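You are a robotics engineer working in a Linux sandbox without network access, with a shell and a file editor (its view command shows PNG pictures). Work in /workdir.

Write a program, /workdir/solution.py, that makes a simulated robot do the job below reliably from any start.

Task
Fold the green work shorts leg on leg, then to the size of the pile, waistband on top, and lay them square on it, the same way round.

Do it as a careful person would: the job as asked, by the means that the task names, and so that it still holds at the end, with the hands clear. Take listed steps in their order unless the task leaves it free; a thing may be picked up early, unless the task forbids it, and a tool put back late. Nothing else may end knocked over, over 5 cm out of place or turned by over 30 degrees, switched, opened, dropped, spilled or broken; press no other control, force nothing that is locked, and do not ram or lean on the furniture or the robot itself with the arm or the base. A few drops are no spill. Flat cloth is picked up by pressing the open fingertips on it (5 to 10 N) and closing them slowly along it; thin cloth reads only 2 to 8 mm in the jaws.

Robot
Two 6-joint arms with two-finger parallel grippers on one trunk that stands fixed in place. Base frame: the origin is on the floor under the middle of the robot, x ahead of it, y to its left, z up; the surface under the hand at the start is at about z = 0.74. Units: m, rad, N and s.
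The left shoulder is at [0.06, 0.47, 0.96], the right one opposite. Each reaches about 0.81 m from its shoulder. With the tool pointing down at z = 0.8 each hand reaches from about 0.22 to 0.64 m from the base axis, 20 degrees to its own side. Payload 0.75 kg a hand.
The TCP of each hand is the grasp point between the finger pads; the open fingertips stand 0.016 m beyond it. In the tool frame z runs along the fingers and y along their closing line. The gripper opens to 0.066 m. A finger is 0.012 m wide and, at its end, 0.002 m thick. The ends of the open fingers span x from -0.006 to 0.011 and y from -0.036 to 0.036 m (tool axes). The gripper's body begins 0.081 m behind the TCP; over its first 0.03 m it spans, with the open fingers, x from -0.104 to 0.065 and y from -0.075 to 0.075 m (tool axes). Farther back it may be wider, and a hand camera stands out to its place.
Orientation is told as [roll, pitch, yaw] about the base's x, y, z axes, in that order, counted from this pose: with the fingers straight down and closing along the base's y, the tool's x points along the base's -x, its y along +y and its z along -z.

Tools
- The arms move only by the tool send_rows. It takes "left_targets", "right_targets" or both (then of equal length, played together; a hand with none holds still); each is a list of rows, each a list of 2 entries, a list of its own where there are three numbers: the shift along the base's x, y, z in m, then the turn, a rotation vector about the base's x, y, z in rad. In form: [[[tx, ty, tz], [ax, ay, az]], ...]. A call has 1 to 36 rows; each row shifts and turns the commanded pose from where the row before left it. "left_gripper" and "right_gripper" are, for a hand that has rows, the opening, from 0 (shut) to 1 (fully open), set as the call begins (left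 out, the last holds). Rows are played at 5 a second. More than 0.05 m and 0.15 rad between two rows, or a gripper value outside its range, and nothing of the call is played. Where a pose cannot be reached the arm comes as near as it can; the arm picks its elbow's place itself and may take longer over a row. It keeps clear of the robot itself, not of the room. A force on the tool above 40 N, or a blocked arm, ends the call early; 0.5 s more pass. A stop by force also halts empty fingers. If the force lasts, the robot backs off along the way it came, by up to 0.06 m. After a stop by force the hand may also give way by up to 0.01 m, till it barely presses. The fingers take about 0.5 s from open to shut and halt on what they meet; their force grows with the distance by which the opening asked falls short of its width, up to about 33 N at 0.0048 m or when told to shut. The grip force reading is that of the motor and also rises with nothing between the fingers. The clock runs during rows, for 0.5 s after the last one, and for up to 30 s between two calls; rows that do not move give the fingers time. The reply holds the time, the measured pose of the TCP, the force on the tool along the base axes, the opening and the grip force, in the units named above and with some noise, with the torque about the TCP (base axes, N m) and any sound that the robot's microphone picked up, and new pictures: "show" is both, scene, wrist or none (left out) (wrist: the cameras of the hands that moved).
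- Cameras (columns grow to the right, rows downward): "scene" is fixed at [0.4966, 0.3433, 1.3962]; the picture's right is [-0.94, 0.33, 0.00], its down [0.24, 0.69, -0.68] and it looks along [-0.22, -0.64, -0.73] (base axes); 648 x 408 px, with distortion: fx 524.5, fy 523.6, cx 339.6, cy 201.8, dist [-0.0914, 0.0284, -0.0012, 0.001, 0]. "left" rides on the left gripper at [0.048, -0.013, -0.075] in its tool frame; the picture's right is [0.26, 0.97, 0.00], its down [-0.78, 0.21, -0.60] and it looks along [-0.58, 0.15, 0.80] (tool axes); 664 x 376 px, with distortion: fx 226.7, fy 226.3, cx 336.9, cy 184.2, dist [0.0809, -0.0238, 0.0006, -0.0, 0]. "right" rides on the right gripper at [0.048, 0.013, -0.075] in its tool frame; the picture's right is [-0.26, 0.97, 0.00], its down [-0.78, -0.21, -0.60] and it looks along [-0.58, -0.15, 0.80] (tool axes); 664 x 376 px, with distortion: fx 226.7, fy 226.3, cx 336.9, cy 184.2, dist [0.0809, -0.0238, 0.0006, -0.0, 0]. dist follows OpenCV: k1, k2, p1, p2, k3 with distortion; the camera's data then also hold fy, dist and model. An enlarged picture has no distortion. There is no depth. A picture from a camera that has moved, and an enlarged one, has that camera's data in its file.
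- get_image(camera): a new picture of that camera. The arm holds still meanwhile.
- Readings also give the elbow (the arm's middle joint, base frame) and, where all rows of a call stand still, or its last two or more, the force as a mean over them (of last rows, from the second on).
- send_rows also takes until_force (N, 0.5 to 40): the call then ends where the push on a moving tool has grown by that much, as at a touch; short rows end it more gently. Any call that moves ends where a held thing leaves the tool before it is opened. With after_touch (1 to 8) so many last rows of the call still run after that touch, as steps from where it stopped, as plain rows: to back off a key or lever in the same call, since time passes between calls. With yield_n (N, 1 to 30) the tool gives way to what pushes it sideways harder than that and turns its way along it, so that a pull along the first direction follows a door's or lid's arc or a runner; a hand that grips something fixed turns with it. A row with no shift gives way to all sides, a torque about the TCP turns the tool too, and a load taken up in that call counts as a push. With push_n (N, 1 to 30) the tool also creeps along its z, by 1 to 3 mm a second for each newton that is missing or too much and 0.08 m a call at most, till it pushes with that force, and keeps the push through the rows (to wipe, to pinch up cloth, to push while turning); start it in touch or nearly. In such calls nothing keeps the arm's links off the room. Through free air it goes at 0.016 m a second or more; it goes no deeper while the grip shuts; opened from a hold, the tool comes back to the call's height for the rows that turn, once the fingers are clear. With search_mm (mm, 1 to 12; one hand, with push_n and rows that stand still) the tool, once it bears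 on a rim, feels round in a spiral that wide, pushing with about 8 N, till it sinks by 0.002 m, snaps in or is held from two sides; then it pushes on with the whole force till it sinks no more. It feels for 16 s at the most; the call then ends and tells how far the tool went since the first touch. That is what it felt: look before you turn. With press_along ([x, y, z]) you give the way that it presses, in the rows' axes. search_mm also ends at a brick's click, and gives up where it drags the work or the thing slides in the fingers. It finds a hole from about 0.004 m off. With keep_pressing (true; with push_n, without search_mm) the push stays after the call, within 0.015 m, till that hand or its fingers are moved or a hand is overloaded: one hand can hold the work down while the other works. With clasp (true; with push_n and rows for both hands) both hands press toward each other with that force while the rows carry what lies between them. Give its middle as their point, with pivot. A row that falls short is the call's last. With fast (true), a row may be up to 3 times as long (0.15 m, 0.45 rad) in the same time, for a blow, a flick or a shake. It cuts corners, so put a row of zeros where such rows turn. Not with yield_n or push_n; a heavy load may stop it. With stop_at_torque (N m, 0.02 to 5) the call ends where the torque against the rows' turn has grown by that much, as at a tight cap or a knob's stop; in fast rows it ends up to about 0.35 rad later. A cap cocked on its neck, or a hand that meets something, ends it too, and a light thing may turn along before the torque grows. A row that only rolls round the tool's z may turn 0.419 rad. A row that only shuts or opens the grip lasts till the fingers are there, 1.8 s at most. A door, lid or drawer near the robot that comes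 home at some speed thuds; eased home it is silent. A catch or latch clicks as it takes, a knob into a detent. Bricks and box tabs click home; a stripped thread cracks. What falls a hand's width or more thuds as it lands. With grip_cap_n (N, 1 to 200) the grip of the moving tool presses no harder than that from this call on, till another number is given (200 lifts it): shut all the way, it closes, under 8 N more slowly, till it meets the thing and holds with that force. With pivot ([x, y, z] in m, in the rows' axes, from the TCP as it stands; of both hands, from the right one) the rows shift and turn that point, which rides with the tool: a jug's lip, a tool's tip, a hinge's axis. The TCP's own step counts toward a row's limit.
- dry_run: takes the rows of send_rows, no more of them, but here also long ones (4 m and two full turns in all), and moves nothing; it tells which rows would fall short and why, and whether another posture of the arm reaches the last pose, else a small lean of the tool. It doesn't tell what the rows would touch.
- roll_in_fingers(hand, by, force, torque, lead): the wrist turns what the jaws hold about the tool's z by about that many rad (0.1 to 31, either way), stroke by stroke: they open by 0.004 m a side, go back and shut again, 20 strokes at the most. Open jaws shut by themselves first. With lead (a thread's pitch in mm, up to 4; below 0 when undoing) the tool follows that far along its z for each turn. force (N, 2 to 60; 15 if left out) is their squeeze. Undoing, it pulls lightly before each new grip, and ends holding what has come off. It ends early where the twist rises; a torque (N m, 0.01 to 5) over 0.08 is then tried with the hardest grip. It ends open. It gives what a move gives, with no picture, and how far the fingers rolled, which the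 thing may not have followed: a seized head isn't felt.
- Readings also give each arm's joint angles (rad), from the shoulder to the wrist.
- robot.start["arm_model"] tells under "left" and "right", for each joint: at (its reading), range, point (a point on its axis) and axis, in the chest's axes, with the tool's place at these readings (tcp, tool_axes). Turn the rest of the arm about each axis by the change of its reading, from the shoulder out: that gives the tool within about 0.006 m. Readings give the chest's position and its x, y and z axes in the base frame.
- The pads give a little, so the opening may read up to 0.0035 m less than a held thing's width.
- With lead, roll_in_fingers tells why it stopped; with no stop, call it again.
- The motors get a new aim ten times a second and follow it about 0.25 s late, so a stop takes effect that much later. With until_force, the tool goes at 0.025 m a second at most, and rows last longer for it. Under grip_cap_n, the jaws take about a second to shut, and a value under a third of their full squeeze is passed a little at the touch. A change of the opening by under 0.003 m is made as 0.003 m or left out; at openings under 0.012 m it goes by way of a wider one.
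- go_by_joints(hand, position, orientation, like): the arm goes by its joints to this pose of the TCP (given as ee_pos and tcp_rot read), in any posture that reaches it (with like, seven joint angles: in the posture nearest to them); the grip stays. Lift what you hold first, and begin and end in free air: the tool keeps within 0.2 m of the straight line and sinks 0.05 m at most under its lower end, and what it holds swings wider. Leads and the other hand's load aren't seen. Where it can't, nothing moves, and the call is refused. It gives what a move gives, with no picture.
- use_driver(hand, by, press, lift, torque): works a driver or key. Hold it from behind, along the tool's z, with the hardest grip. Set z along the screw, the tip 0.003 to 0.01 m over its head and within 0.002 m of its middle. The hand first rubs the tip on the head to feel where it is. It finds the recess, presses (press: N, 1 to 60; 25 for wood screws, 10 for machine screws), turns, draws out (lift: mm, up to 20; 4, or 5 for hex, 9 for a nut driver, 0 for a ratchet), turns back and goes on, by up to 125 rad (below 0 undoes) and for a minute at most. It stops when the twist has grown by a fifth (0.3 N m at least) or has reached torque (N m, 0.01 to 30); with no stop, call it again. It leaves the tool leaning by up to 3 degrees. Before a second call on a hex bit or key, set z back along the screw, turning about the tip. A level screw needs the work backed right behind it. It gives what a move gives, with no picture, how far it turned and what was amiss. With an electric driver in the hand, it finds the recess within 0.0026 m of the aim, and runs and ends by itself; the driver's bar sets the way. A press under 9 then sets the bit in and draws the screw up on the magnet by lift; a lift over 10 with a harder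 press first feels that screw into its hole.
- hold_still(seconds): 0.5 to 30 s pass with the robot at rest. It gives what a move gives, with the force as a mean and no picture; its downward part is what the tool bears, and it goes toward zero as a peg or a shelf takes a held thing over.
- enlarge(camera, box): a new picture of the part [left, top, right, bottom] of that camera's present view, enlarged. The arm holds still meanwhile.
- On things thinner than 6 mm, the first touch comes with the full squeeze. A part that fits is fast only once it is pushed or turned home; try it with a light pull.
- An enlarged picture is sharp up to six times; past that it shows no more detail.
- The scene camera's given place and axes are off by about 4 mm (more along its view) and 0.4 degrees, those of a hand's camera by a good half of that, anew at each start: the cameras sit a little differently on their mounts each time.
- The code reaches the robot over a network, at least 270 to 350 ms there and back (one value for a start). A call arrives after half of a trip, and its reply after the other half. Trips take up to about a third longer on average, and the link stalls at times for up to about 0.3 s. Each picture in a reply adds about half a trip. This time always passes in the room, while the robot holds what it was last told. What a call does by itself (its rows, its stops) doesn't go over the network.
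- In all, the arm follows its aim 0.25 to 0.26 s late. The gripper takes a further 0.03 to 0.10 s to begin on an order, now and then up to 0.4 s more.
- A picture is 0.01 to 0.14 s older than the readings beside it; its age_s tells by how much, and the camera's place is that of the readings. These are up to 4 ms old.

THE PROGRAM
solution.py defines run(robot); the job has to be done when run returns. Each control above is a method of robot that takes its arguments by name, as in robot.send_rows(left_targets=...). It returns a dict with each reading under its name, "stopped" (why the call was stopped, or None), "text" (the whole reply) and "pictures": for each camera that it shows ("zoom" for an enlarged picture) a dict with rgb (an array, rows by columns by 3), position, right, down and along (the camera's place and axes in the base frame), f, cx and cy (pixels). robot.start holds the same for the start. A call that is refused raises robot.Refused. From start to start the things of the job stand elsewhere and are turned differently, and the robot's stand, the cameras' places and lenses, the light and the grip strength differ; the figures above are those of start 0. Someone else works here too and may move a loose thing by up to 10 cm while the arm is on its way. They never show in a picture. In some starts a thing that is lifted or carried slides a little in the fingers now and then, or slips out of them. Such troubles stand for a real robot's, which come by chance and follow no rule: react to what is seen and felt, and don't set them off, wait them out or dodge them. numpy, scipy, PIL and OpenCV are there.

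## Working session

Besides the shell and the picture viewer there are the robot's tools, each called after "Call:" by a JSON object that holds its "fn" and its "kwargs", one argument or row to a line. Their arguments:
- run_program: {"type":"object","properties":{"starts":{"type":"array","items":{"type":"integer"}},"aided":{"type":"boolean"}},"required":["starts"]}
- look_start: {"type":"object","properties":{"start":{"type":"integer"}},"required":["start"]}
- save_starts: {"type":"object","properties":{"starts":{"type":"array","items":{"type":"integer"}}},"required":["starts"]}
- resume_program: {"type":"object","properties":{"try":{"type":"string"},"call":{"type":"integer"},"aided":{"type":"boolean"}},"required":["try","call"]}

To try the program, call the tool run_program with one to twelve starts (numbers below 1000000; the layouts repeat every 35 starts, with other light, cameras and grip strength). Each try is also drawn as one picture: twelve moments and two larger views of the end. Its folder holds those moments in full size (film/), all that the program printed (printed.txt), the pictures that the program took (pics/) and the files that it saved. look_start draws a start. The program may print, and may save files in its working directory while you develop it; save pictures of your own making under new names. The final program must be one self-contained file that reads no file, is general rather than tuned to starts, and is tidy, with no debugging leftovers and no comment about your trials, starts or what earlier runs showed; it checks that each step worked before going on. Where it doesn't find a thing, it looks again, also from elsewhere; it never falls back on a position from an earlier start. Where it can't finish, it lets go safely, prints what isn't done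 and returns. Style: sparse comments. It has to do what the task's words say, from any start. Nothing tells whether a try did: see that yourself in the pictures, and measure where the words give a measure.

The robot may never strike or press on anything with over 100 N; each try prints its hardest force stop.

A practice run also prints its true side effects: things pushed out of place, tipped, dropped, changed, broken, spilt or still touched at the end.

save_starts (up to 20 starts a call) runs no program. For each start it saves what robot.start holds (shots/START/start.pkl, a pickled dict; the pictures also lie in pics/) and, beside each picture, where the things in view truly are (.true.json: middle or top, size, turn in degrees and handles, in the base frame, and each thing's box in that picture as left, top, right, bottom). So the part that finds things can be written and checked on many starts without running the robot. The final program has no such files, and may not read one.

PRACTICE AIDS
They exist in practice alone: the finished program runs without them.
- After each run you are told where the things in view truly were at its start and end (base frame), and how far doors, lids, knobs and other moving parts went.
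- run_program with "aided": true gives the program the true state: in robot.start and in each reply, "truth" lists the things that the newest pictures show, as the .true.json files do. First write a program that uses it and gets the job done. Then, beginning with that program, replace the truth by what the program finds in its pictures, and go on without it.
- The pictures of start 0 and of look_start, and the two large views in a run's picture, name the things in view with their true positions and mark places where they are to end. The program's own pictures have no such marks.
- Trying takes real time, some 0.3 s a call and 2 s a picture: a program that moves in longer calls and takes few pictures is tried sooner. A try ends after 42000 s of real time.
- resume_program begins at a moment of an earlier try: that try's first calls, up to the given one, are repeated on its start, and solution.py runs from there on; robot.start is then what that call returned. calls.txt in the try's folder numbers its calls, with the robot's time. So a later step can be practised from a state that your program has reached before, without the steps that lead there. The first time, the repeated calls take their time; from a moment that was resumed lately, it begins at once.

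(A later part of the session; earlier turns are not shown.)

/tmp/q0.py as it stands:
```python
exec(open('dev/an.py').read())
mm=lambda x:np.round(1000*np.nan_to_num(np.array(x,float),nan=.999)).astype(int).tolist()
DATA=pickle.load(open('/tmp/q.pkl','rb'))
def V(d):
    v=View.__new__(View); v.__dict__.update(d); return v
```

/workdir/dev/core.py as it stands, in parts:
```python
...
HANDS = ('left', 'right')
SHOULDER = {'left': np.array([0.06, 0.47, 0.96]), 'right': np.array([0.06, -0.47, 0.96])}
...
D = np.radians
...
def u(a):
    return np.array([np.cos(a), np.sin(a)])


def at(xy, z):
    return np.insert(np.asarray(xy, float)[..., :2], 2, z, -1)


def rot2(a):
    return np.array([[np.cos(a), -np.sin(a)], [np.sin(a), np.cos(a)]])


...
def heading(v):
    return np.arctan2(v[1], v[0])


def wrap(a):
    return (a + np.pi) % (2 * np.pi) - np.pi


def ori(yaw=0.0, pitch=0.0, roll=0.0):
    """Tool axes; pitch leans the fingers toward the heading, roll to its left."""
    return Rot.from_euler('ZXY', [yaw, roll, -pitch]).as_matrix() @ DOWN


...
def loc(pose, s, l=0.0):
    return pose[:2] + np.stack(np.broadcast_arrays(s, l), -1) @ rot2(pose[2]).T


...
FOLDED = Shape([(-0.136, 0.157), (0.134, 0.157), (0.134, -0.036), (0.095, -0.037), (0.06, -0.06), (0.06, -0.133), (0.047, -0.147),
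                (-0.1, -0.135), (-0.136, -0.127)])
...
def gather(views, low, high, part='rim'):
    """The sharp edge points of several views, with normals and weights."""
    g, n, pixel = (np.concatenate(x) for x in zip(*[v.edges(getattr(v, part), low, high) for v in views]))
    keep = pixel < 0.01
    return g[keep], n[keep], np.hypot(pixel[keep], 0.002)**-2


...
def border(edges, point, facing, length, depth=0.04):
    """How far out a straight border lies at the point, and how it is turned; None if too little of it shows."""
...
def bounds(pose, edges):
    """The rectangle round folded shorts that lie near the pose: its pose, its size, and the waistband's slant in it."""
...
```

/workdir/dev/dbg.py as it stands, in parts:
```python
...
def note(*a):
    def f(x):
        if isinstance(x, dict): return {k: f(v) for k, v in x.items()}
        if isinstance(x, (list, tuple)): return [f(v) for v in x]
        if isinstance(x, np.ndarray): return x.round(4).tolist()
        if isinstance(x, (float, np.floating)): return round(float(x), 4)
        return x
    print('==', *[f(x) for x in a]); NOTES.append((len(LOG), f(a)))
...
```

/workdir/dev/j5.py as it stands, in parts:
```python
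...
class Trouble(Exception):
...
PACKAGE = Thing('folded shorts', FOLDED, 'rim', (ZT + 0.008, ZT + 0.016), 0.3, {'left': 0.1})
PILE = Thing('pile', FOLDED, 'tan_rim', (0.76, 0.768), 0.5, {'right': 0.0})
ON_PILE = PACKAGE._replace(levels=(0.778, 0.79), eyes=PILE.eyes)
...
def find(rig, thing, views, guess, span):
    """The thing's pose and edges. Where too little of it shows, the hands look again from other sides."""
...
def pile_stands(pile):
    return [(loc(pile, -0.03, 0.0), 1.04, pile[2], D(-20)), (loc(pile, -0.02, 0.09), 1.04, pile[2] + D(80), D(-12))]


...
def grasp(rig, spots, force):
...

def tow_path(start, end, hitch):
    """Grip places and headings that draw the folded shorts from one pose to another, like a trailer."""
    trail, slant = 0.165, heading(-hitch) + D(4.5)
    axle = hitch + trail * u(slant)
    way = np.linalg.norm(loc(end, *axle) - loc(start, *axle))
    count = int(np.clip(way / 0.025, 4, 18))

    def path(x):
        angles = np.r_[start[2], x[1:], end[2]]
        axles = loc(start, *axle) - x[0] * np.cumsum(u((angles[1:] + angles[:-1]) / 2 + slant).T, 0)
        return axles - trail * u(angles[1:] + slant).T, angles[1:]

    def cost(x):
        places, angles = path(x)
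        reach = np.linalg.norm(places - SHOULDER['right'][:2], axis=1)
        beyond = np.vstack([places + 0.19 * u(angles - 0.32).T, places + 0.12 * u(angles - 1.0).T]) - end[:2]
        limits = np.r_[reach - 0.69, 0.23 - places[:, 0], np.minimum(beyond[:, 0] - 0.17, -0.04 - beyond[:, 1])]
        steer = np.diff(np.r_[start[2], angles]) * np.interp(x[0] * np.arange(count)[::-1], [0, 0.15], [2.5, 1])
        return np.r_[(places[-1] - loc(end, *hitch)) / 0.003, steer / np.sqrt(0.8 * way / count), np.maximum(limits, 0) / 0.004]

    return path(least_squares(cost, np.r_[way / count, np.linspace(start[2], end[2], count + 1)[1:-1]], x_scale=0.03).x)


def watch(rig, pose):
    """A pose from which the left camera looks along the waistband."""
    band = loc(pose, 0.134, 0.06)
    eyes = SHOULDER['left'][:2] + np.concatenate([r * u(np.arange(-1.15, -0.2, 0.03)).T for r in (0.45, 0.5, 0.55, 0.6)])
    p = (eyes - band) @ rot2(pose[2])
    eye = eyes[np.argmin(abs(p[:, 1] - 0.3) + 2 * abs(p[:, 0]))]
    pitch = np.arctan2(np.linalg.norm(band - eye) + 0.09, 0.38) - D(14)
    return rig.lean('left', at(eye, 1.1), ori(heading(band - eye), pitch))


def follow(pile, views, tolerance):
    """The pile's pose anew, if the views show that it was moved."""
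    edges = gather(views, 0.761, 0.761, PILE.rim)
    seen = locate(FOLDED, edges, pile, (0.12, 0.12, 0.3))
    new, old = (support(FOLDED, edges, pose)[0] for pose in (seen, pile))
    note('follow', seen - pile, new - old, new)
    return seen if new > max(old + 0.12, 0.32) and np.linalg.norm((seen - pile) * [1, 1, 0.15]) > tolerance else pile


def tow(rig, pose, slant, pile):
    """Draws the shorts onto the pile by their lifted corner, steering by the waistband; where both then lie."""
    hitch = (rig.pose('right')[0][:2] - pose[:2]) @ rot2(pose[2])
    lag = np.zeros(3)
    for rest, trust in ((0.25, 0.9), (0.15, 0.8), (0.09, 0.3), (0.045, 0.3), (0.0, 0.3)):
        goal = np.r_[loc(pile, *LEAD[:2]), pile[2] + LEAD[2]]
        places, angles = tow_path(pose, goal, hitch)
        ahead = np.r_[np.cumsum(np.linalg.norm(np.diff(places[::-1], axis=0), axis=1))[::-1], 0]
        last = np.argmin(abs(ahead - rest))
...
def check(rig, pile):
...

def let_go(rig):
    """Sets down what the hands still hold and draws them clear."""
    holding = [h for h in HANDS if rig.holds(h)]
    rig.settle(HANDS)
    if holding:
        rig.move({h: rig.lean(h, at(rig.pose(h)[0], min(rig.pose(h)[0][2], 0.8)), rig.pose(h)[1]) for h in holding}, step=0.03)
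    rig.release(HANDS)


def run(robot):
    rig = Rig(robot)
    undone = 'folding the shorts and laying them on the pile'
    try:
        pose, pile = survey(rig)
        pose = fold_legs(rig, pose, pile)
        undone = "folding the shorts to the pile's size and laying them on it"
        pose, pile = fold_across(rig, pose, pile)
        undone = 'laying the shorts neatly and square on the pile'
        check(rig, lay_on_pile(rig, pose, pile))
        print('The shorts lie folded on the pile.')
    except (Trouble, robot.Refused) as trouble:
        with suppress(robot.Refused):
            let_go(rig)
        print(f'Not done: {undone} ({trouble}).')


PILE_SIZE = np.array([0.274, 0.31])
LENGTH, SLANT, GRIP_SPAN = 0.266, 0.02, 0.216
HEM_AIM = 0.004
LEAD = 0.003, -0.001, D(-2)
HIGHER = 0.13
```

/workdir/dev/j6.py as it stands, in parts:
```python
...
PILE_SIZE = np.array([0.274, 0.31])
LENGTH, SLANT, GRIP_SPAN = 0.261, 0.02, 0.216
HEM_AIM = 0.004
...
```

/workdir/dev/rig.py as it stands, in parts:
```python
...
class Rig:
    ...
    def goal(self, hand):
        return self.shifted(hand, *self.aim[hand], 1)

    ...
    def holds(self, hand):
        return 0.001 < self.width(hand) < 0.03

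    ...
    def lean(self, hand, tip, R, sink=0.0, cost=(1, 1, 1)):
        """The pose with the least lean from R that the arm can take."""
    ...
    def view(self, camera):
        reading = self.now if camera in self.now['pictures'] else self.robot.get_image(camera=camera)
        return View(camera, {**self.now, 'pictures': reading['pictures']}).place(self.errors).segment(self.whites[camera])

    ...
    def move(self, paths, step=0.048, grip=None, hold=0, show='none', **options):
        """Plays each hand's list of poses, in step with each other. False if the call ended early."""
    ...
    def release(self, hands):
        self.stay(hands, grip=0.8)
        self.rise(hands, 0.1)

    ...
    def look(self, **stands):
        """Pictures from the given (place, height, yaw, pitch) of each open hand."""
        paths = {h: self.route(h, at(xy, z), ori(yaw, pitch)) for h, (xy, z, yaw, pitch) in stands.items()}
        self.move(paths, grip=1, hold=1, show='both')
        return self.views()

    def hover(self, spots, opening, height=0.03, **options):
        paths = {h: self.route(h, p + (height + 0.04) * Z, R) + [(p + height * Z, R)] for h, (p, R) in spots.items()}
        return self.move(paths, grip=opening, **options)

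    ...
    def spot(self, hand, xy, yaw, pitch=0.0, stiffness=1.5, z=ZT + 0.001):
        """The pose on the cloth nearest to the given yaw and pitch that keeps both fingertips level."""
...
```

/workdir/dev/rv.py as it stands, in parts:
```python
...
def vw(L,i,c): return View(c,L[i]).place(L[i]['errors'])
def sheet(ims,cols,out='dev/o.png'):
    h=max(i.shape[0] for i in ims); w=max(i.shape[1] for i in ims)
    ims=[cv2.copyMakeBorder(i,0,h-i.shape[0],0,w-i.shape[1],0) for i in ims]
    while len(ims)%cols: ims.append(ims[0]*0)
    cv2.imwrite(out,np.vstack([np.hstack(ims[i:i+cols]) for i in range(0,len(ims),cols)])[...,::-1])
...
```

```bash
cd /workdir; cp dev/j5.py dev/j7.py; python3 - <<'E'
p='dev/j7.py'; s=open(p).read()
a=s.index('def tow_path'); b=s.index('def watch')
s=s[:a]+'''def trailing(ahead):
    """Trail and slant of the drawn shorts, which follow a turn more slowly once they are on the pile."""
    return np.interp(ahead, [0.12, 0.22], [0.21, 0.11]), np.interp(ahead, [0.12, 0.22], D([10, -3.5]))


def tow_path(start, end, hitch):
    """Grip places and headings that draw the folded shorts from one pose to another, like a trailer."""
    first, last = loc(start, *hitch), loc(end, *hitch)
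    way = max(np.linalg.norm(last - first), 0.01)
    count = int(np.clip(way / 0.022, 4, 20))

    def path(x):
        angles = np.r_[start[2], x[1:], end[2]]
        trail, slant = trailing(1.15 * x[0] * (np.arange(count)[::-1] + 0.5))
        axis = (angles[1:] + angles[:-1]) / 2 + heading(-hitch) + slant
        return first - np.cumsum(x[0] * u(axis) + trail * np.diff(angles) * u(axis + np.pi / 2), 1).T, angles[1:]

    def cost(x):
        places, angles = path(x)
        reach = np.linalg.norm(places - SHOULDER['right'][:2], axis=1)
        beyond = np.vstack([places + 0.19 * u(angles - 0.32).T, places + 0.12 * u(angles - 1.0).T]) - end[:2]
        limits = np.r_[reach - 0.69, 0.23 - places[:, 0], np.minimum(beyond[:, 0] - 0.17, -0.04 - beyond[:, 1]), -count * x[0]]
        steer = np.diff(np.r_[start[2], angles]) * np.interp(x[0] * np.arange(count)[::-1], [0, 0.15], [STEER, 1])
        return np.r_[(places[-1] - last) / 0.003, steer / np.sqrt(0.8 * way / count), np.maximum(limits, 0) / 0.004]

    return path(least_squares(cost, np.r_[way / count, np.linspace(start[2], end[2], count + 1)[1:-1]], x_scale=0.03).x)


'''+s[b:]
s=s.replace("max(old + 0.12, 0.32)","max(old + 0.12, 0.3)")
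a=s.index('def tow(rig'); b=s.index('def let_go')
s=s[:a]+'''def tow(rig, pose, size, slant, pile):
    """Draws the shorts onto the pile by their lifted corner, steering by the waistband; where both then lie."""
    tip = rig.pose('right')[0]
    hitch = (tip[:2] - pose[:2]) @ rot2(pose[2])
    hitch[0] = (hitch[0] + 0.026 - size[0] / 2) / 2
    pose, lag = np.r_[tip[:2] - rot2(pose[2]) @ hitch, pose[2]], np.zeros(3)
    for rest in (0.25, 0.15, 0.07, 0.0):
        places, angles = tow_path(pose, pile + [0, 0, LEAD], hitch)
        ahead = np.r_[np.cumsum(np.linalg.norm(np.diff(places[::-1], axis=0), axis=1))[::-1], 0]
        if ahead[0] < rest / 2:
            continue
        last = np.argmin(abs(ahead - rest))
        tips = at(places, np.interp(ahead, [0, 0.12], [0.797, 0.84])) + lag
        path = [rig.lean('right', tip, ori(a - np.pi / 2)) for tip, a in zip(tips[:last + 1], angles)]
        eye = watch(rig, np.r_[places[last] - rot2(angles[last]) @ hitch, angles[last]])
        if rig.move({'right': path, 'left': eye}, step=0.035, hold=1, show='wrist'):
            lag = np.clip(rig.goal('right')[0] - rig.pose('right')[0], -0.015, 0.015)
        tip, views = rig.pose('right')[0], [rig.view(h) for h in HANDS]
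        near = np.argmin(np.linalg.norm(places - tip[:2], axis=1))
        angle = angles[near] - (tip[:2] - places[near]) @ u(angles[near] + heading(-hitch) + np.pi / 2) / 0.2
        band = border(gather(views[:1], 0.77, 0.77), tip[:2] + rot2(angle) @ ([0.12, 0.06] - hitch), angle + slant, 0.17, 0.06)
        note('tow', hitch, tip, places[last], np.degrees(angle), band, len(places), last, np.linalg.norm(places[-1] - loc(pile, *hitch)))
        # Lifting the corner draws the waistband's near end back.
        if rest > 0.1 and band is not None and abs(band[1]) < 0.3:
            angle += band[1] + D(2.7)
        pose = np.r_[tip[:2] - rot2(angle) @ hitch, angle]
        if rest:
            pile = follow(pile, views, 0.025)
        if not rig.holds('right'):
            break
    rig.release(['right'])
    return pose, pile


def lies_on(pile, xy):
    return np.abs((xy - pile[:2]) @ rot2(pile[2])).max() < 0.14


def inspect(rig, guess, pile):
    """The pose, size and slant of the folded shorts and the pile's pose, seen from above."""
    views = [v for stand in pile_stands(guess) for v in rig.look(right=stand, left=([0.36, 0.25], 1.0, D(-60), 0)) if v.camera == 'right']
    thing = ON_PILE if lies_on(pile, guess[:2]) else PACKAGE._replace(eyes=PILE.eyes)
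    return *bounds(*find(rig, thing, views, guess, (0.1, 0.1, 0.4))), follow(pile, views, 0.015)


def take_corner(rig, pose, size, pile):
    corner = loc(pose, 0.036 - size[0] / 2, -0.085)
    spots = {'right': rig.spot('right', corner, pose[2] - np.pi / 2, z=0.782 if lies_on(pile, corner) else 0.752)}
    rig.hover(spots, 1, 0.04)
    grasp(rig, spots, 7)


def lay_on_pile(rig, guess, pile):
    a = guess[2]
    views = rig.look(left=(loc(guess, 0.04, 0.1), 1.0, a - D(180), D(-12))) + rig.look(left=(loc(guess, -0.02, 0.11), 1.0, a - D(90), D(-12)))
    pose, size, slant = bounds(*find(rig, PACKAGE, [v for v in views if v.camera == 'left'], guess, (0.04, 0.04, 0.16)))
    note('package', pose, size, slant)
    pile = follow(pile, views, 0.055)
    for attempt in range(3):
        if not rig.holds('right'):
            take_corner(rig, pose, size, pile)
        pose, size, slant, pile = inspect(rig, *tow(rig, pose, size, slant, experiment(pile, attempt)))
        shift, swing = (pose[:2] - pile[:2]) @ rot2(pile[2]), wrap(pose[2] - pile[2])
        note('end', shift, np.degrees(swing), size)
        square = max(abs(shift) + abs(swing) * size[::-1] / 2) < 0.025
        # Another pull only helps while the shorts are short of the pile.
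        if square or shift @ u(D(40)) < 0.01:
            break
    if not square:
        raise Trouble(f'they lie {np.linalg.norm(shift):.3f} m and {np.degrees(swing):.0f} degrees off the pile')
    if max(abs(size - PILE_SIZE)) > 0.025:
        raise Trouble(f'they measure {size[0]:.3f} by {size[1]:.3f} m')


'''+s[b:]
s=s.replace("check(rig, lay_on_pile(rig, pose, pile))","lay_on_pile(rig, pose, pile)")
s=s.replace("0.266, 0.02, 0.216","0.261, 0.02, 0.216").replace("LEAD = 0.003, -0.001, D(-2)","LEAD, STEER = D(1), 1.5")
s=s.replace("experiment(pile, attempt)","pile")
open(p,'w').write(s)
E
cat > /tmp/q8.py <<'E'
exec(open('/tmp/q0.py').read())
import matplotlib; matplotlib.use('Agg'); import matplotlib.pyplot as plt
src=open('dev/j5.py').read(); exec(src[src.index('def tow_path'):src.index('def watch')].replace('tow_path','old_path'))
src=open('dev/j7.py').read(); exec(src[src.index('def trailing'):src.index('def watch')])
by={d['r']:d for d in DATA}; fig,ax=plt.subplots(2,4,figsize=(16,8))
for a,r in zip(ax.ravel(),('022_8','023_35','023_54','023_66','023_58','023_44','023_57','023_68')):
    d=by[r.replace('_','_start')]; pile=d['pile']; h=d['hitch']; g=lambda q:(q-pile[:2])@rot2(pile[2])
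    P=np.vstack([FOLDED.polygon,FOLDED.polygon[:1]]); a.plot(-P[:,1],P[:,0],'k'); t=r
    for c,STEER in (('r',0),('b',2.5),('g',1.5),('c',1.0)):
        pl,an=(tow_path if STEER else old_path)(d['pk'],pile+[0,0,D(1)],h)
        q=g(pl); a.plot(-q[:,1],q[:,0],c+'.-'); q=g(pl+0.17*u(an-0.33).T); a.plot(-q[:,1],q[:,0],c+':')
        ahead=np.r_[np.cumsum(np.linalg.norm(np.diff(pl[::-1],axis=0),axis=1))[::-1],0]
        t+=' %d/%d'%(np.degrees(np.interp(0.09,ahead[::-1],an[::-1])-pile[2]),1000*np.linalg.norm(pl[-1]-loc(pile+[0,0,D(1)],*h)))
    a.set_title(t); a.set_aspect('equal')
plt.tight_layout(); plt.savefig('dev/o.png',dpi=90)
E
python3 /tmp/q8.py
```

```text
Traceback (most recent call last):
  File "/tmp/q8.py", line 2, in <module>
    import matplotlib; matplotlib.use('Agg'); import matplotlib.pyplot as plt
    ^^^^^^^^^^^^^^^^^
ModuleNotFoundError: No module named 'matplotlib'
```

View /workdir/dev/o.png

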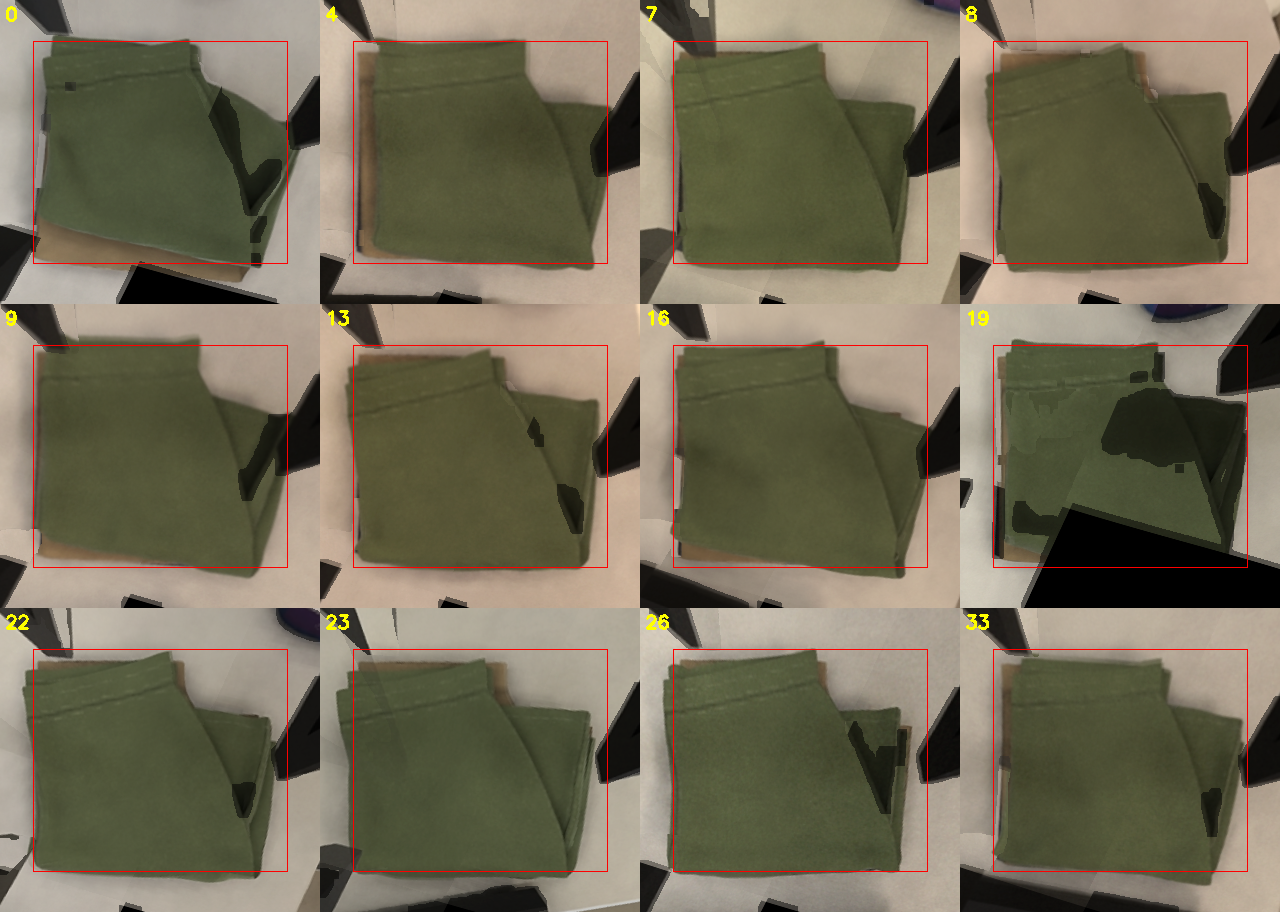

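```bash
cd /workdir; ls dev; wc -l dev/*.py; cat dev/j7.py
```

```text
an.py
build.py
cal.py
common.py
core.py
core_old.py
dbg.py
e1.py
e10.py
e2.py
e3.py
e4.py
e5.py
e6.py
e7.py
e8.py
e9.py
fake.py
ik.py
j1.py
j2.py
j3.py
j4.py
j5.py
j6.py
j7.py
layouts.pkl
lib0.py
lib1.py
mont.py
o.png
o2.png
queue
rig.py
rv.py
sheet.py
sheet0.png
sheet1.png
sheet2.png
sheet2.py
tr.py
v1.py
vis.py
w1.py
w2.py
x1.py
x2.py
z.py
    33 dev/an.py
     3 dev/build.py
    32 dev/cal.py
    43 dev/common.py
   382 dev/core.py
   295 dev/core_old.py
    46 dev/dbg.py
    28 dev/e1.py
   130 dev/e10.py
    40 dev/e2.py
    33 dev/e3.py
    64 dev/e4.py
   121 dev/e5.py
    17 dev/e6.py
   125 dev/e7.py
    82 dev/e8.py
    54 dev/e9.py
    30 dev/fake.py
    24 dev/ik.py
   255 dev/j1.py
   330 dev/j2.py
   451 dev/j3.py
   459 dev/j4.py
   457 dev/j5.py
   489 dev/j6.py
   460 dev/j7.py
   113 dev/lib0.py
   152 dev/lib1.py
     8 dev/mont.py
   155 dev/rig.py
    13 dev/rv.py
    19 dev/sheet.py
     8 dev/sheet2.py
    14 dev/tr.py
     5 dev/v1.py
    90 dev/vis.py
     7 dev/w1.py
    14 dev/w2.py
    44 dev/x1.py
    44 dev/x2.py
    22 dev/z.py
  5191 total


# ---------------------------------------------------------------- finding things

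class Trouble(Exception):
    pass


class Slip(Trouble):
    def __init__(self):
        super().__init__('the shorts slipped out of the fingers')


Thing = namedtuple('Thing', 'name shape rim levels enough eyes')
BOTH = {'left': 0.17, 'right': -0.17}
SPREAD_OUT = Thing('spread shorts', FLAT, 'rim', (ZT - 0.002, ZT + 0.002), 0.27, BOTH)
LEG_ON_LEG = Thing('halved shorts', HALVED, 'rim', (ZT + 0.002, ZT + 0.014), 0.4, BOTH)
PACKAGE = Thing('folded shorts', FOLDED, 'rim', (ZT + 0.008, ZT + 0.016), 0.3, {'left': 0.1})
PILE = Thing('pile', FOLDED, 'tan_rim', (0.76, 0.768), 0.5, {'right': 0.0})
ON_PILE = PACKAGE._replace(levels=(0.778, 0.79), eyes=PILE.eyes)


def over(hand, xy, yaw):
    """A stand for looking down, as near to the place as the hand gets."""
    way = np.maximum(xy, [0.32, -1]) - SHOULDER[hand][:2]
    return SHOULDER[hand][:2] + way * min(1, 0.55 / np.linalg.norm(way)), 1.03, D(yaw), D(-12)


def find(rig, thing, views, guess, span):
    """The thing's pose and edges. Where too little of it shows, the hands look again from other sides."""
    middle = loc(guess, *thing.shape.P.mean(0))
    for yaws in ((), (-60, 60), (-110, 0)):
        if yaws:
            views = [v for yaw in yaws for v in rig.look(**{h: over(h, middle + [0, y], SIDE[h] * yaw) for h, y in thing.eyes.items()})]
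            span = np.maximum(span, (0.14, 0.14, 0.4))
        edges = gather(views, *thing.levels, thing.rim)
        pose = locate(thing.shape, edges, guess, span)
        note('find', thing.name, pose, support(thing.shape, edges, pose))
        if support(thing.shape, edges, pose)[0] > thing.enough:
            return pose, edges
    raise Trouble(f'the {thing.name} could not be made out')


def survey(rig):
    """Calibrates arms and cameras on the spread shorts; their pose and the pile's."""
    looks = [rig.views()]
    for yaw, z in ((50, 0.93), (0, 1.0), (80, 1.03)):
        looks.append(rig.look(left=([0.36, 0.25], z, D(-yaw), D(-10)), right=([0.36, -0.1], z, D(yaw), D(-10))))
        pose = locate(FLAT, gather(looks[-2], ZT, ZT), np.array([0.22, 0.04, 0]))
        rig.errors, poses = calibrate(looks, [pose] * len(looks), rig.errors)
        if support(FLAT, gather(looks[-1], ZT, ZT), poses[-1])[0] > 0.45:
            break
    else:
        raise Trouble('the spread shorts could not be made out')
    views = looks[0] + rig.look(right=([0.38, -0.45], 1.04, 0, D(-15)))
    pile = find(rig, PILE, views, np.array([0.43, -0.5, 0]), (0.2, 0.22, 0.6))[0]
    note('survey', poses[-1], pile, support(FLAT, gather(looks[-1], ZT, ZT), poses[-1]))
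    return poses[-1], pile


def pile_stands(pile):
    return [(loc(pile, -0.03, 0.0), 1.04, pile[2], D(-20)), (loc(pile, -0.02, 0.09), 1.04, pile[2] + D(80), D(-12))]


def find_spread(rig, guess):
    """The poses of the seat and of each leg."""
    views = rig.look(left=(loc(guess, 0.38, 0.05), 0.95, guess[2], D(8)), right=(loc(guess, 0.08, -0.05), 0.95, guess[2], D(-15)))
    pose, edges = find(rig, SPREAD_OUT, views, guess, (0.1, 0.1, 0.25))
    seat = refine(SEAT, edges, pose)
    legs = {h: locate(LEG[h], edges, seat, (0.03, 0.03, 0.16)) for h in HANDS}
    note('flat', seat, support(SEAT, edges, seat), *[x for h in HANDS for x in (legs[h], support(LEG[h], edges, legs[h]))])
    return seat, legs


def find_halved(rig, guess, pile):
    """The halved shorts' pose and edges, and the pile's pose."""
    a = guess[2]
    views = rig.look(left=(loc(guess, 0.34, -0.08), 0.99, a - D(90), D(-15)), right=(loc(guess, 0.05, -0.14), 0.99, a, D(-15)))
    lefts = [(loc(guess, 0.4, -0.11), 0.99, a - D(180), D(-15)), (loc(guess, 0.27, -0.19), 0.99, a - D(270), D(-15))]
    above = [v for left, right in zip(lefts, pile_stands(pile)) for v in rig.look(left=left, right=right)]
    pile = find(rig, PILE, above, pile, (0.13, 0.13, 0.3))[0]
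    return *find(rig, LEG_ON_LEG, views + above, guess, (0.06, 0.06, 0.2)), pile


# ---------------------------------------------------------------- leg on leg

def slide(rig, start, end, level):
    """Slides the spread shorts from one pose to another under both hands, which press about that far up from the hems."""
    ks = np.linspace(0, 1, 7)
    spots = np.array([(s, l) for s in np.arange(0.08, 0.43, 0.02) for l in np.arange(-0.26, 0.27, 0.02)
                      if abs(l) < np.interp(s, *HALF[5:-1].T) - 0.05 and (s > 0.24 or abs(l) > 0.08)])
    swing = end[2] - start[2]
    track = np.array([(1 - k) * loc(start, 0.23) + k * loc(end, 0.23) + (spots - [0.23, 0]) @ rot2(start[2] + k * swing).T for k in ks])
    cost = {}
    for h in HANDS:
        r = np.linalg.norm(track - SHOULDER[h][:2], axis=2)
        cost[h] = 5 * np.maximum(r.max(0) - 0.6, 0) + 10 * np.maximum(0.26 - track[..., 0].min(0), 0) + 10 * np.maximum(0.3 - r.min(0), 0)
    apart = np.linalg.norm(spots[:, None] - spots, axis=2)
    off = np.linalg.norm((spots[:, None] + spots) / 2 - [level, 0], axis=2)
    order = (track[:, :, None, 1] - track[:, None, :, 1]).min(0)
    total = cost['left'][:, None] + cost['right'] - np.minimum(apart, 0.34) + 0.7 * off
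    total += 5 * np.maximum(0.24 - apart, 0) + 5 * np.maximum(0.1 - order, 0)
    pick = np.unravel_index(total.argmin(), total.shape)
    rig.stroke({h: [rig.lean(h, at(p, ZT), ori(swing * (k - 0.5)), 0.025) for p, k in zip(track[:, i], ks)] for h, i in zip(HANDS, pick)}, 0.035)


def in_reach(rig, seat):
    spots = {'left': loc(seat, 0.44), 'right': loc(seat, 0.03)}
    note('reach', [rig.strain(h, *rig.spot(h, xy, seat[2]), 0.015) for h, xy in spots.items()], spots['right'], np.linalg.norm(spots['left'] - SHOULDER['left'][:2]))
    return spots['right'][0] > 0.205 and all(rig.strain(h, *rig.spot(h, xy, seat[2]), 0.015) < 0.008 for h, xy in spots.items())


def bring_in_reach(rig, seat):
    """Slides the shorts to where one hand reaches the hems and the other the waistband."""
    for _ in range(2):
        x = np.clip(seat[0] - 0.02, 0.232, 0.26)
        goal = np.array([x, np.clip(seat[1], 0.02, 0.055), D(22 + (x - 0.232) * 100)])
        if seat[0] < 0.205:
            ahead = np.array([0.235, (seat[1] + goal[1]) / 2, seat[2]])
            slide(rig, seat, ahead, 0.34)
            seat = ahead
        slide(rig, seat, goal, 0.23)
        seat, legs = find_spread(rig, goal)
        if in_reach(rig, seat):
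            return seat, legs
    raise Trouble('the shorts could not be brought within reach')


def close_legs(rig, seat, legs):
    """Draws each leg straight, then pushes the two together; the expected pose of the gap between their hems."""
    ways = {h: (loc(legs[h], 0.11, 0.168 * k), loc(seat, 0.116, 0.17 * k), loc(seat, 0.118, 0.121 * k)) for h, k in SIDE.items()}
    rig.stroke({h: [rig.lean(h, at(p, ZT), ori(seat[2]), 0.02) for p in way] for h, way in ways.items()}, 0.015)
    return np.r_[loc(seat, 0.037), seat[2]]


def grasp(rig, spots, force):
    for attempt in range(3):
        rig.pinch(spots, force + attempt)
        spots = {h: spot for h, spot in spots.items() if not rig.holds(h)}
        if not spots:
            return
        rig.rise(spots, 0.05)
        rig.hover(spots, 1)
    raise Trouble('the cloth could not be pinched')


def take_hems(rig, seat, legs):
    """Lifts the inner corners of both hems in one pinch; how far inside the hems it lies, or None if a leg was missed."""
    guess = close_legs(rig, seat, legs)
    rig.move({'left': rig.route('left', at(loc(seat, 0.3, 0.2), 0.93), ori(seat[2] + D(60), D(-5)))}, grip=1)
    rig.hover({'right': rig.spot('right', guess, seat[2], 0, 4)}, 1, 0.04, show='wrist', hold=1)
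    view = rig.view('right')
    line, contrast = seam(view, guess, 0.06)
    line = line if contrast > 0.06 else guess
    left, right = (loc(line, hem_edge(view, line, k) + 0.016, 0.03 * k + HEM_AIM) for k in SIDE.values())
    yaw = seat[2] + np.clip(wrap(heading(left - right) - np.pi / 2 - seat[2]), -0.25, 0.25)
    spots = {'right': rig.spot('right', (left + right) / 2, yaw, 0, 4)}
    note('hem', guess, line, contrast, left, right)
    rig.hover(spots, 1, 0.025)
    grasp(rig, spots, 8)
    tip, R = rig.pose('right')
    place = np.r_[tip[:2], seat[2]]

    def along(s, z):
        return rig.lean('right', at(loc(place, s), ZT + z), R)

    # A leg that was missed stays where its corner lay.
    rig.move({'right': along(0.05, 0.08)}, show='wrist')
    view = rig.view('right')
    corners = [loc(place, np.arange(0, 0.012, 0.002)[:, None], k * np.arange(0.012, 0.04, 0.002)) for k in SIDE.values()]
    stayed = [view.sample(view.green, view.project(at(corner, ZT))).mean() for corner in corners]
    note('hems', rig.width('right'), stayed, tip[:2] - (left + right) / 2)
    if rig.holds('right') and max(stayed) < 0.5:
        rig.move({'right': along(0.01, 0.1)})
        return 0.016 + (tip[:2] - (left + right) / 2) @ u(seat[2])
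    rig.move({'right': along(-0.012, 0.02)})
    rig.press({'right': along(-0.008, 0.002)}, 3)
    rig.release(['right'])


class Bar:
    """Both hands holding cloth on a line, from the first hand to the second, which is aimed higher by the given share."""

    def __init__(self, rig, first, second, yaws, span=None, higher=0.0):
        A, B = rig.pose(first)[0], rig.pose(second)[0]
        self.rig, self.middle, self.angle, self.higher = rig, (A + B)[:2] / 2, heading(B - A), higher
        self.start = np.linalg.norm((B - A)[:2])
        self.span = span or self.start + 0.002
        self.hands = {h: (k, yaw, p[2], Rot.from_matrix(ori(self.angle + yaw).T @ rig.goal(h)[1]).as_rotvec())
                      for h, k, yaw, p in zip((first, second), (-0.5, 0.5), yaws, (A, B))}

    def poses(self, middle, angle, z, done=1.0):
        span = self.start + min(1, 2 * done) * (self.span - self.start)
        poses = {}
        for h, (k, yaw, low, lean) in self.hands.items():
            tip = at(middle + k * span * u(angle), max(z + (k > 0) * self.higher * (z - ZT), low if done < 1 else 0))
            arm = heading(tip - SHOULDER[h])
            R = ori(np.clip(angle + yaw, arm - 2.7, arm + 2.7)) @ turn((1 - done) * lean)
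            poses[h] = self.rig.lean(h, tip, R, 0.01 if z < 0.8 else -0.005)
        return poses

    def play(self, steps):
        if not self.rig.move({h: [q[h] for q in steps] for h in HANDS}, show='both') and all(map(self.rig.holds, HANDS)):
            self.rig.move(steps[-1], step=0.03)
        return all(map(self.rig.holds, HANDS))

    def lift(self, middle, angle, height):
        """Lifts the cloth till it hangs; if a hand loses it, the other puts it back."""
        steps = [self.poses(self.middle + (middle - self.middle) * k**1.5, self.angle + wrap(angle - self.angle) * k**1.5,
                            ZT + height * min(1, 1.25 * k), k) for k in np.linspace(0, 1, 11)[1:]]
        if not self.play(steps):
            self.play([q for q in steps[::-1] if q['left'][0][2] <= self.rig.pose('left')[0][2] + 0.01] or steps[:1])
            self.rig.release(HANDS)
            raise Slip()

    def lay(self, start, end, angle, top, bottom):
        steps = [self.poses(start + (end - start) * k, angle, ZT + bottom + (top - bottom) * (1 - k**1.17)) for k in np.linspace(0, 1, 9)[1:]]
        if not self.play(steps):
            self.play(steps[-1:])


def clearance(pile):
    """How far to the left of the usual place the folds must be laid."""
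    return np.clip(max(loc(pile, s, 0.16)[1] for s in (-0.14, 0.1)) + 0.27, 0, 0.025)


def hang_and_lay(rig, seat, inset, pile):
    """Adds the waistband's middle to the held hems, lets the legs fall together and lays them down; their expected pose."""
    rig.hover({'left': rig.spot('left', loc(seat, 0.44), seat[2], 0, 2.5)}, 1, show='wrist', hold=1)
    guess = np.r_[loc(seat, 0.42), seat[2] + np.pi]
    line, contrast = seam(rig.view('left'), guess, 0.026)
    note('waist', guess, line, contrast)
    if contrast < 0.05 or np.linalg.norm(line[:2] - guess[:2]) > 0.025:
        line = guess
    grasp(rig, {'left': rig.spot('left', loc(np.r_[line[:2], seat[2]], 0.02, -0.013), seat[2], 0, 2.5)}, 8)
    bar = Bar(rig, 'right', 'left', (0, 0), (rig.pose('left')[0][:2] - seat[:2]) @ u(seat[2]) + 0.002 - inset)
    note('span', bar.start, bar.span)
    angle = D(82)
    end = np.array([0.265, -0.19 + clearance(pile)]) + bar.span / 2 * u(angle)
    top = end + 0.305 * u(angle - np.pi / 2)
    bar.lift(top, angle, 0.315)
    bar.lay(top, end, angle, 0.28, 0.012)
    guess = np.r_[rig.pose('left')[0][:2] - rot2(angle + D(3)) @ [0.44, -0.02], angle + D(3)]
    rig.release(HANDS)
    return guess


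def fold_legs(rig, seat, pile):
    seat, legs = bring_in_reach(rig, seat)
    for attempt in range(4):
        if attempt:
            seat, legs = find_spread(rig, seat)
            if not in_reach(rig, seat):
                seat, legs = bring_in_reach(rig, seat)
        inset = take_hems(rig, seat, legs)
        if inset is not None:
            with suppress(Slip):
                return hang_and_lay(rig, seat, inset, pile)
    raise Trouble('the shorts could not be lifted by both hems')


# ---------------------------------------------------------------- to the pile's size

def fold_line(pose, edges):
    """The two places to pinch. The fold is slanted to give back the width that the first fold's bend takes up."""
    lines = [border(edges, loc(pose, s, l), pose[2] + D(facing), length) for s, l, facing, length in
             ((0.48, -0.11, 0, 0.17), (0.22, 0, 90, 0.08), (0.225, -0.2865, -80, 0.07))]
    waist, crotch, hip = (usual if line is None else line[0] for line, usual in zip(lines, (0, -0.018, -0.006)))
    s = 0.48 + waist - LENGTH
    inner, outer = crotch - 0.022, -0.256 - hip
    spare = min(inner - outer - GRIP_SPAN, 0) / 2
    note('line', lines, 0, SLANT)
    return loc(pose, s + SLANT / 2, inner - spare), loc(pose, s - SLANT / 2, outer + spare)


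def tuck_legs(rig, pose, edges, pile):
    """Lifts the halved shorts at the fold and lays the waist part over the legs. The right hand keeps its corner."""
    A, B = fold_line(pose, edges)
    g = heading(B - A)
    note('across', A, B, np.linalg.norm(B - A))
    spots = {'left': rig.spot('left', A, g - np.pi, D(-6)), 'right': rig.spot('right', B, g)}
    rig.move({'left': rig.route('left', at(A + [0, 0.03], 0.86), spots['left'][1]),
              'right': rig.route('right', at(B - [0, 0.07], 0.88), ori(g, 0.2))}, grip=1)
    rig.hover(spots, 1, hold=1)
    grasp(rig, spots, 7)
    bar = Bar(rig, 'left', 'right', (-np.pi, 0), higher=HIGHER)
    angle = D(-41)
    end = np.array([0.285, -0.06 + clearance(pile)]) + bar.span / 2 * u(angle)
    top = end + 0.235 * u(angle + np.pi / 2)
    bar.lift(top, angle, 0.228)
    bar.lay(top, end, angle, 0.195, 0.02)
    angle += np.pi / 2 + SLANT / GRIP_SPAN
    guess = np.r_[rig.pose('left')[0][:2] - rot2(angle) @ [-0.12, 0.133], angle]
    rig.release(['left'])
    return guess


def fold_across(rig, pose, pile):
    for _ in range(3):
        pose, edges, pile = find_halved(rig, pose, pile)
        note('halved', pose, support(HALVED, edges, pose), 0, 'pile', pile)
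        with suppress(Slip):
            return tuck_legs(rig, pose, edges, pile), pile
    raise Slip()


# ---------------------------------------------------------------- onto the pile

def trailing(ahead):
    """Trail and slant of the drawn shorts, which follow a turn more slowly once they are on the pile."""
    return np.interp(ahead, [0.12, 0.22], [0.21, 0.11]), np.interp(ahead, [0.12, 0.22], D([10, -3.5]))


def tow_path(start, end, hitch):
    """Grip places and headings that draw the folded shorts from one pose to another, like a trailer."""
    first, last = loc(start, *hitch), loc(end, *hitch)
    way = max(np.linalg.norm(last - first), 0.01)
    count = int(np.clip(way / 0.022, 4, 20))

    def path(x):
        angles = np.r_[start[2], x[1:], end[2]]
        trail, slant = trailing(1.15 * x[0] * (np.arange(count)[::-1] + 0.5))
        axis = (angles[1:] + angles[:-1]) / 2 + heading(-hitch) + slant
        return first - np.cumsum(x[0] * u(axis) + trail * np.diff(angles) * u(axis + np.pi / 2), 1).T, angles[1:]

    def cost(x):
        places, angles = path(x)
        reach = np.linalg.norm(places - SHOULDER['right'][:2], axis=1)
        beyond = np.vstack([places + 0.19 * u(angles - 0.32).T, places + 0.12 * u(angles - 1.0).T]) - end[:2]
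        limits = np.r_[reach - 0.69, 0.23 - places[:, 0], np.minimum(beyond[:, 0] - 0.17, -0.04 - beyond[:, 1]), -count * x[0]]
        steer = np.diff(np.r_[start[2], angles]) * np.interp(x[0] * np.arange(count)[::-1], [0, 0.15], [STEER, 1])
        return np.r_[(places[-1] - last) / 0.003, steer / np.sqrt(0.8 * way / count), np.maximum(limits, 0) / 0.004]

    return path(least_squares(cost, np.r_[way / count, np.linspace(start[2], end[2], count + 1)[1:-1]], x_scale=0.03).x)


def watch(rig, pose):
    """A pose from which the left camera looks along the waistband."""
    band = loc(pose, 0.134, 0.06)
    eyes = SHOULDER['left'][:2] + np.concatenate([r * u(np.arange(-1.15, -0.2, 0.03)).T for r in (0.45, 0.5, 0.55, 0.6)])
    p = (eyes - band) @ rot2(pose[2])
    eye = eyes[np.argmin(abs(p[:, 1] - 0.3) + 2 * abs(p[:, 0]))]
    pitch = np.arctan2(np.linalg.norm(band - eye) + 0.09, 0.38) - D(14)
    return rig.lean('left', at(eye, 1.1), ori(heading(band - eye), pitch))


def follow(pile, views, tolerance):
    """The pile's pose anew, if the views show that it was moved."""
    edges = gather(views, 0.761, 0.761, PILE.rim)
    seen = locate(FOLDED, edges, pile, (0.12, 0.12, 0.3))
    new, old = (support(FOLDED, edges, pose)[0] for pose in (seen, pile))
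    note('follow', seen - pile, new - old, new)
    return seen if new > max(old + 0.12, 0.3) and np.linalg.norm((seen - pile) * [1, 1, 0.15]) > tolerance else pile


def tow(rig, pose, size, slant, pile):
    """Draws the shorts onto the pile by their lifted corner, steering by the waistband; where both then lie."""
    tip = rig.pose('right')[0]
    hitch = (tip[:2] - pose[:2]) @ rot2(pose[2])
    hitch[0] = (hitch[0] + 0.026 - size[0] / 2) / 2
    pose, lag = np.r_[tip[:2] - rot2(pose[2]) @ hitch, pose[2]], np.zeros(3)
    for rest in (0.25, 0.15, 0.07, 0.0):
        places, angles = tow_path(pose, pile + [0, 0, LEAD], hitch)
        ahead = np.r_[np.cumsum(np.linalg.norm(np.diff(places[::-1], axis=0), axis=1))[::-1], 0]
        if ahead[0] < rest / 2:
            continue
        last = np.argmin(abs(ahead - rest))
        tips = at(places, np.interp(ahead, [0, 0.12], [0.797, 0.84])) + lag
        path = [rig.lean('right', tip, ori(a - np.pi / 2)) for tip, a in zip(tips[:last + 1], angles)]
        eye = watch(rig, np.r_[places[last] - rot2(angles[last]) @ hitch, angles[last]])
        if rig.move({'right': path, 'left': eye}, step=0.035, hold=1, show='wrist'):
            lag = np.clip(rig.goal('right')[0] - rig.pose('right')[0], -0.015, 0.015)
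        tip, views = rig.pose('right')[0], [rig.view(h) for h in HANDS]
        near = np.argmin(np.linalg.norm(places - tip[:2], axis=1))
        angle = angles[near] - (tip[:2] - places[near]) @ u(angles[near] + heading(-hitch) + np.pi / 2) / 0.2
        band = border(gather(views[:1], 0.77, 0.77), tip[:2] + rot2(angle) @ ([0.12, 0.06] - hitch), angle + slant, 0.17, 0.06)
        note('tow', hitch, tip, places[last], np.degrees(angle), band, len(places), last, np.linalg.norm(places[-1] - loc(pile, *hitch)))
        # Lifting the corner draws the waistband's near end back.
        if rest > 0.1 and band is not None and abs(band[1]) < 0.3:
            angle += band[1] + D(2.7)
        pose = np.r_[tip[:2] - rot2(angle) @ hitch, angle]
        if rest:
            pile = follow(pile, views, 0.025)
        if not rig.holds('right'):
            break
    rig.release(['right'])
    return pose, pile


def lies_on(pile, xy):
    return np.abs((xy - pile[:2]) @ rot2(pile[2])).max() < 0.14


def inspect(rig, guess, pile):
    """The pose, size and slant of the folded shorts and the pile's pose, seen from above."""
    views = [v for stand in pile_stands(guess) for v in rig.look(right=stand, left=([0.36, 0.25], 1.0, D(-60), 0)) if v.camera == 'right']
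    thing = ON_PILE if lies_on(pile, guess[:2]) else PACKAGE._replace(eyes=PILE.eyes)
    return *bounds(*find(rig, thing, views, guess, (0.1, 0.1, 0.4))), follow(pile, views, 0.015)


def take_corner(rig, pose, size, pile):
    corner = loc(pose, 0.036 - size[0] / 2, -0.085)
    spots = {'right': rig.spot('right', corner, pose[2] - np.pi / 2, z=0.782 if lies_on(pile, corner) else 0.752)}
    rig.hover(spots, 1, 0.04)
    grasp(rig, spots, 7)


def lay_on_pile(rig, guess, pile):
    a = guess[2]
    views = rig.look(left=(loc(guess, 0.04, 0.1), 1.0, a - D(180), D(-12))) + rig.look(left=(loc(guess, -0.02, 0.11), 1.0, a - D(90), D(-12)))
    pose, size, slant = bounds(*find(rig, PACKAGE, [v for v in views if v.camera == 'left'], guess, (0.04, 0.04, 0.16)))
    note('package', pose, size, slant)
    pile = follow(pile, views, 0.055)
    for attempt in range(3):
        if not rig.holds('right'):
            take_corner(rig, pose, size, pile)
        pose, size, slant, pile = inspect(rig, *tow(rig, pose, size, slant, pile))
        shift, swing = (pose[:2] - pile[:2]) @ rot2(pile[2]), wrap(pose[2] - pile[2])
        note('end', shift, np.degrees(swing), size)
        square = max(abs(shift) + abs(swing) * size[::-1] / 2) < 0.025
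        # Another pull only helps while the shorts are short of the pile.
        if square or shift @ u(D(40)) < 0.01:
            break
    if not square:
        raise Trouble(f'they lie {np.linalg.norm(shift):.3f} m and {np.degrees(swing):.0f} degrees off the pile')
    if max(abs(size - PILE_SIZE)) > 0.025:
        raise Trouble(f'they measure {size[0]:.3f} by {size[1]:.3f} m')


def let_go(rig):
    """Sets down what the hands still hold and draws them clear."""
    holding = [h for h in HANDS if rig.holds(h)]
    rig.settle(HANDS)
    if holding:
        rig.move({h: rig.lean(h, at(rig.pose(h)[0], min(rig.pose(h)[0][2], 0.8)), rig.pose(h)[1]) for h in holding}, step=0.03)
    rig.release(HANDS)


def run(robot):
    rig = Rig(robot)
    undone = 'folding the shorts and laying them on the pile'
    try:
        pose, pile = survey(rig)
        pose = fold_legs(rig, pose, pile)
        undone = "folding the shorts to the pile's size and laying them on it"
        pose, pile = fold_across(rig, pose, pile)
        undone = 'laying the shorts neatly and square on the pile'
        lay_on_pile(rig, pose, pile)
        print('The shorts lie folded on the pile.')
    except (Trouble, robot.Refused) as trouble:
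        with suppress(robot.Refused):
            let_go(rig)
        print(f'Not done: {undone} ({trouble}).')


PILE_SIZE = np.array([0.274, 0.31])
LENGTH, SLANT, GRIP_SPAN = 0.261, 0.02, 0.216
HEM_AIM = 0.004
LEAD, STEER = D(1), 1.5
HIGHER = 0.13
```

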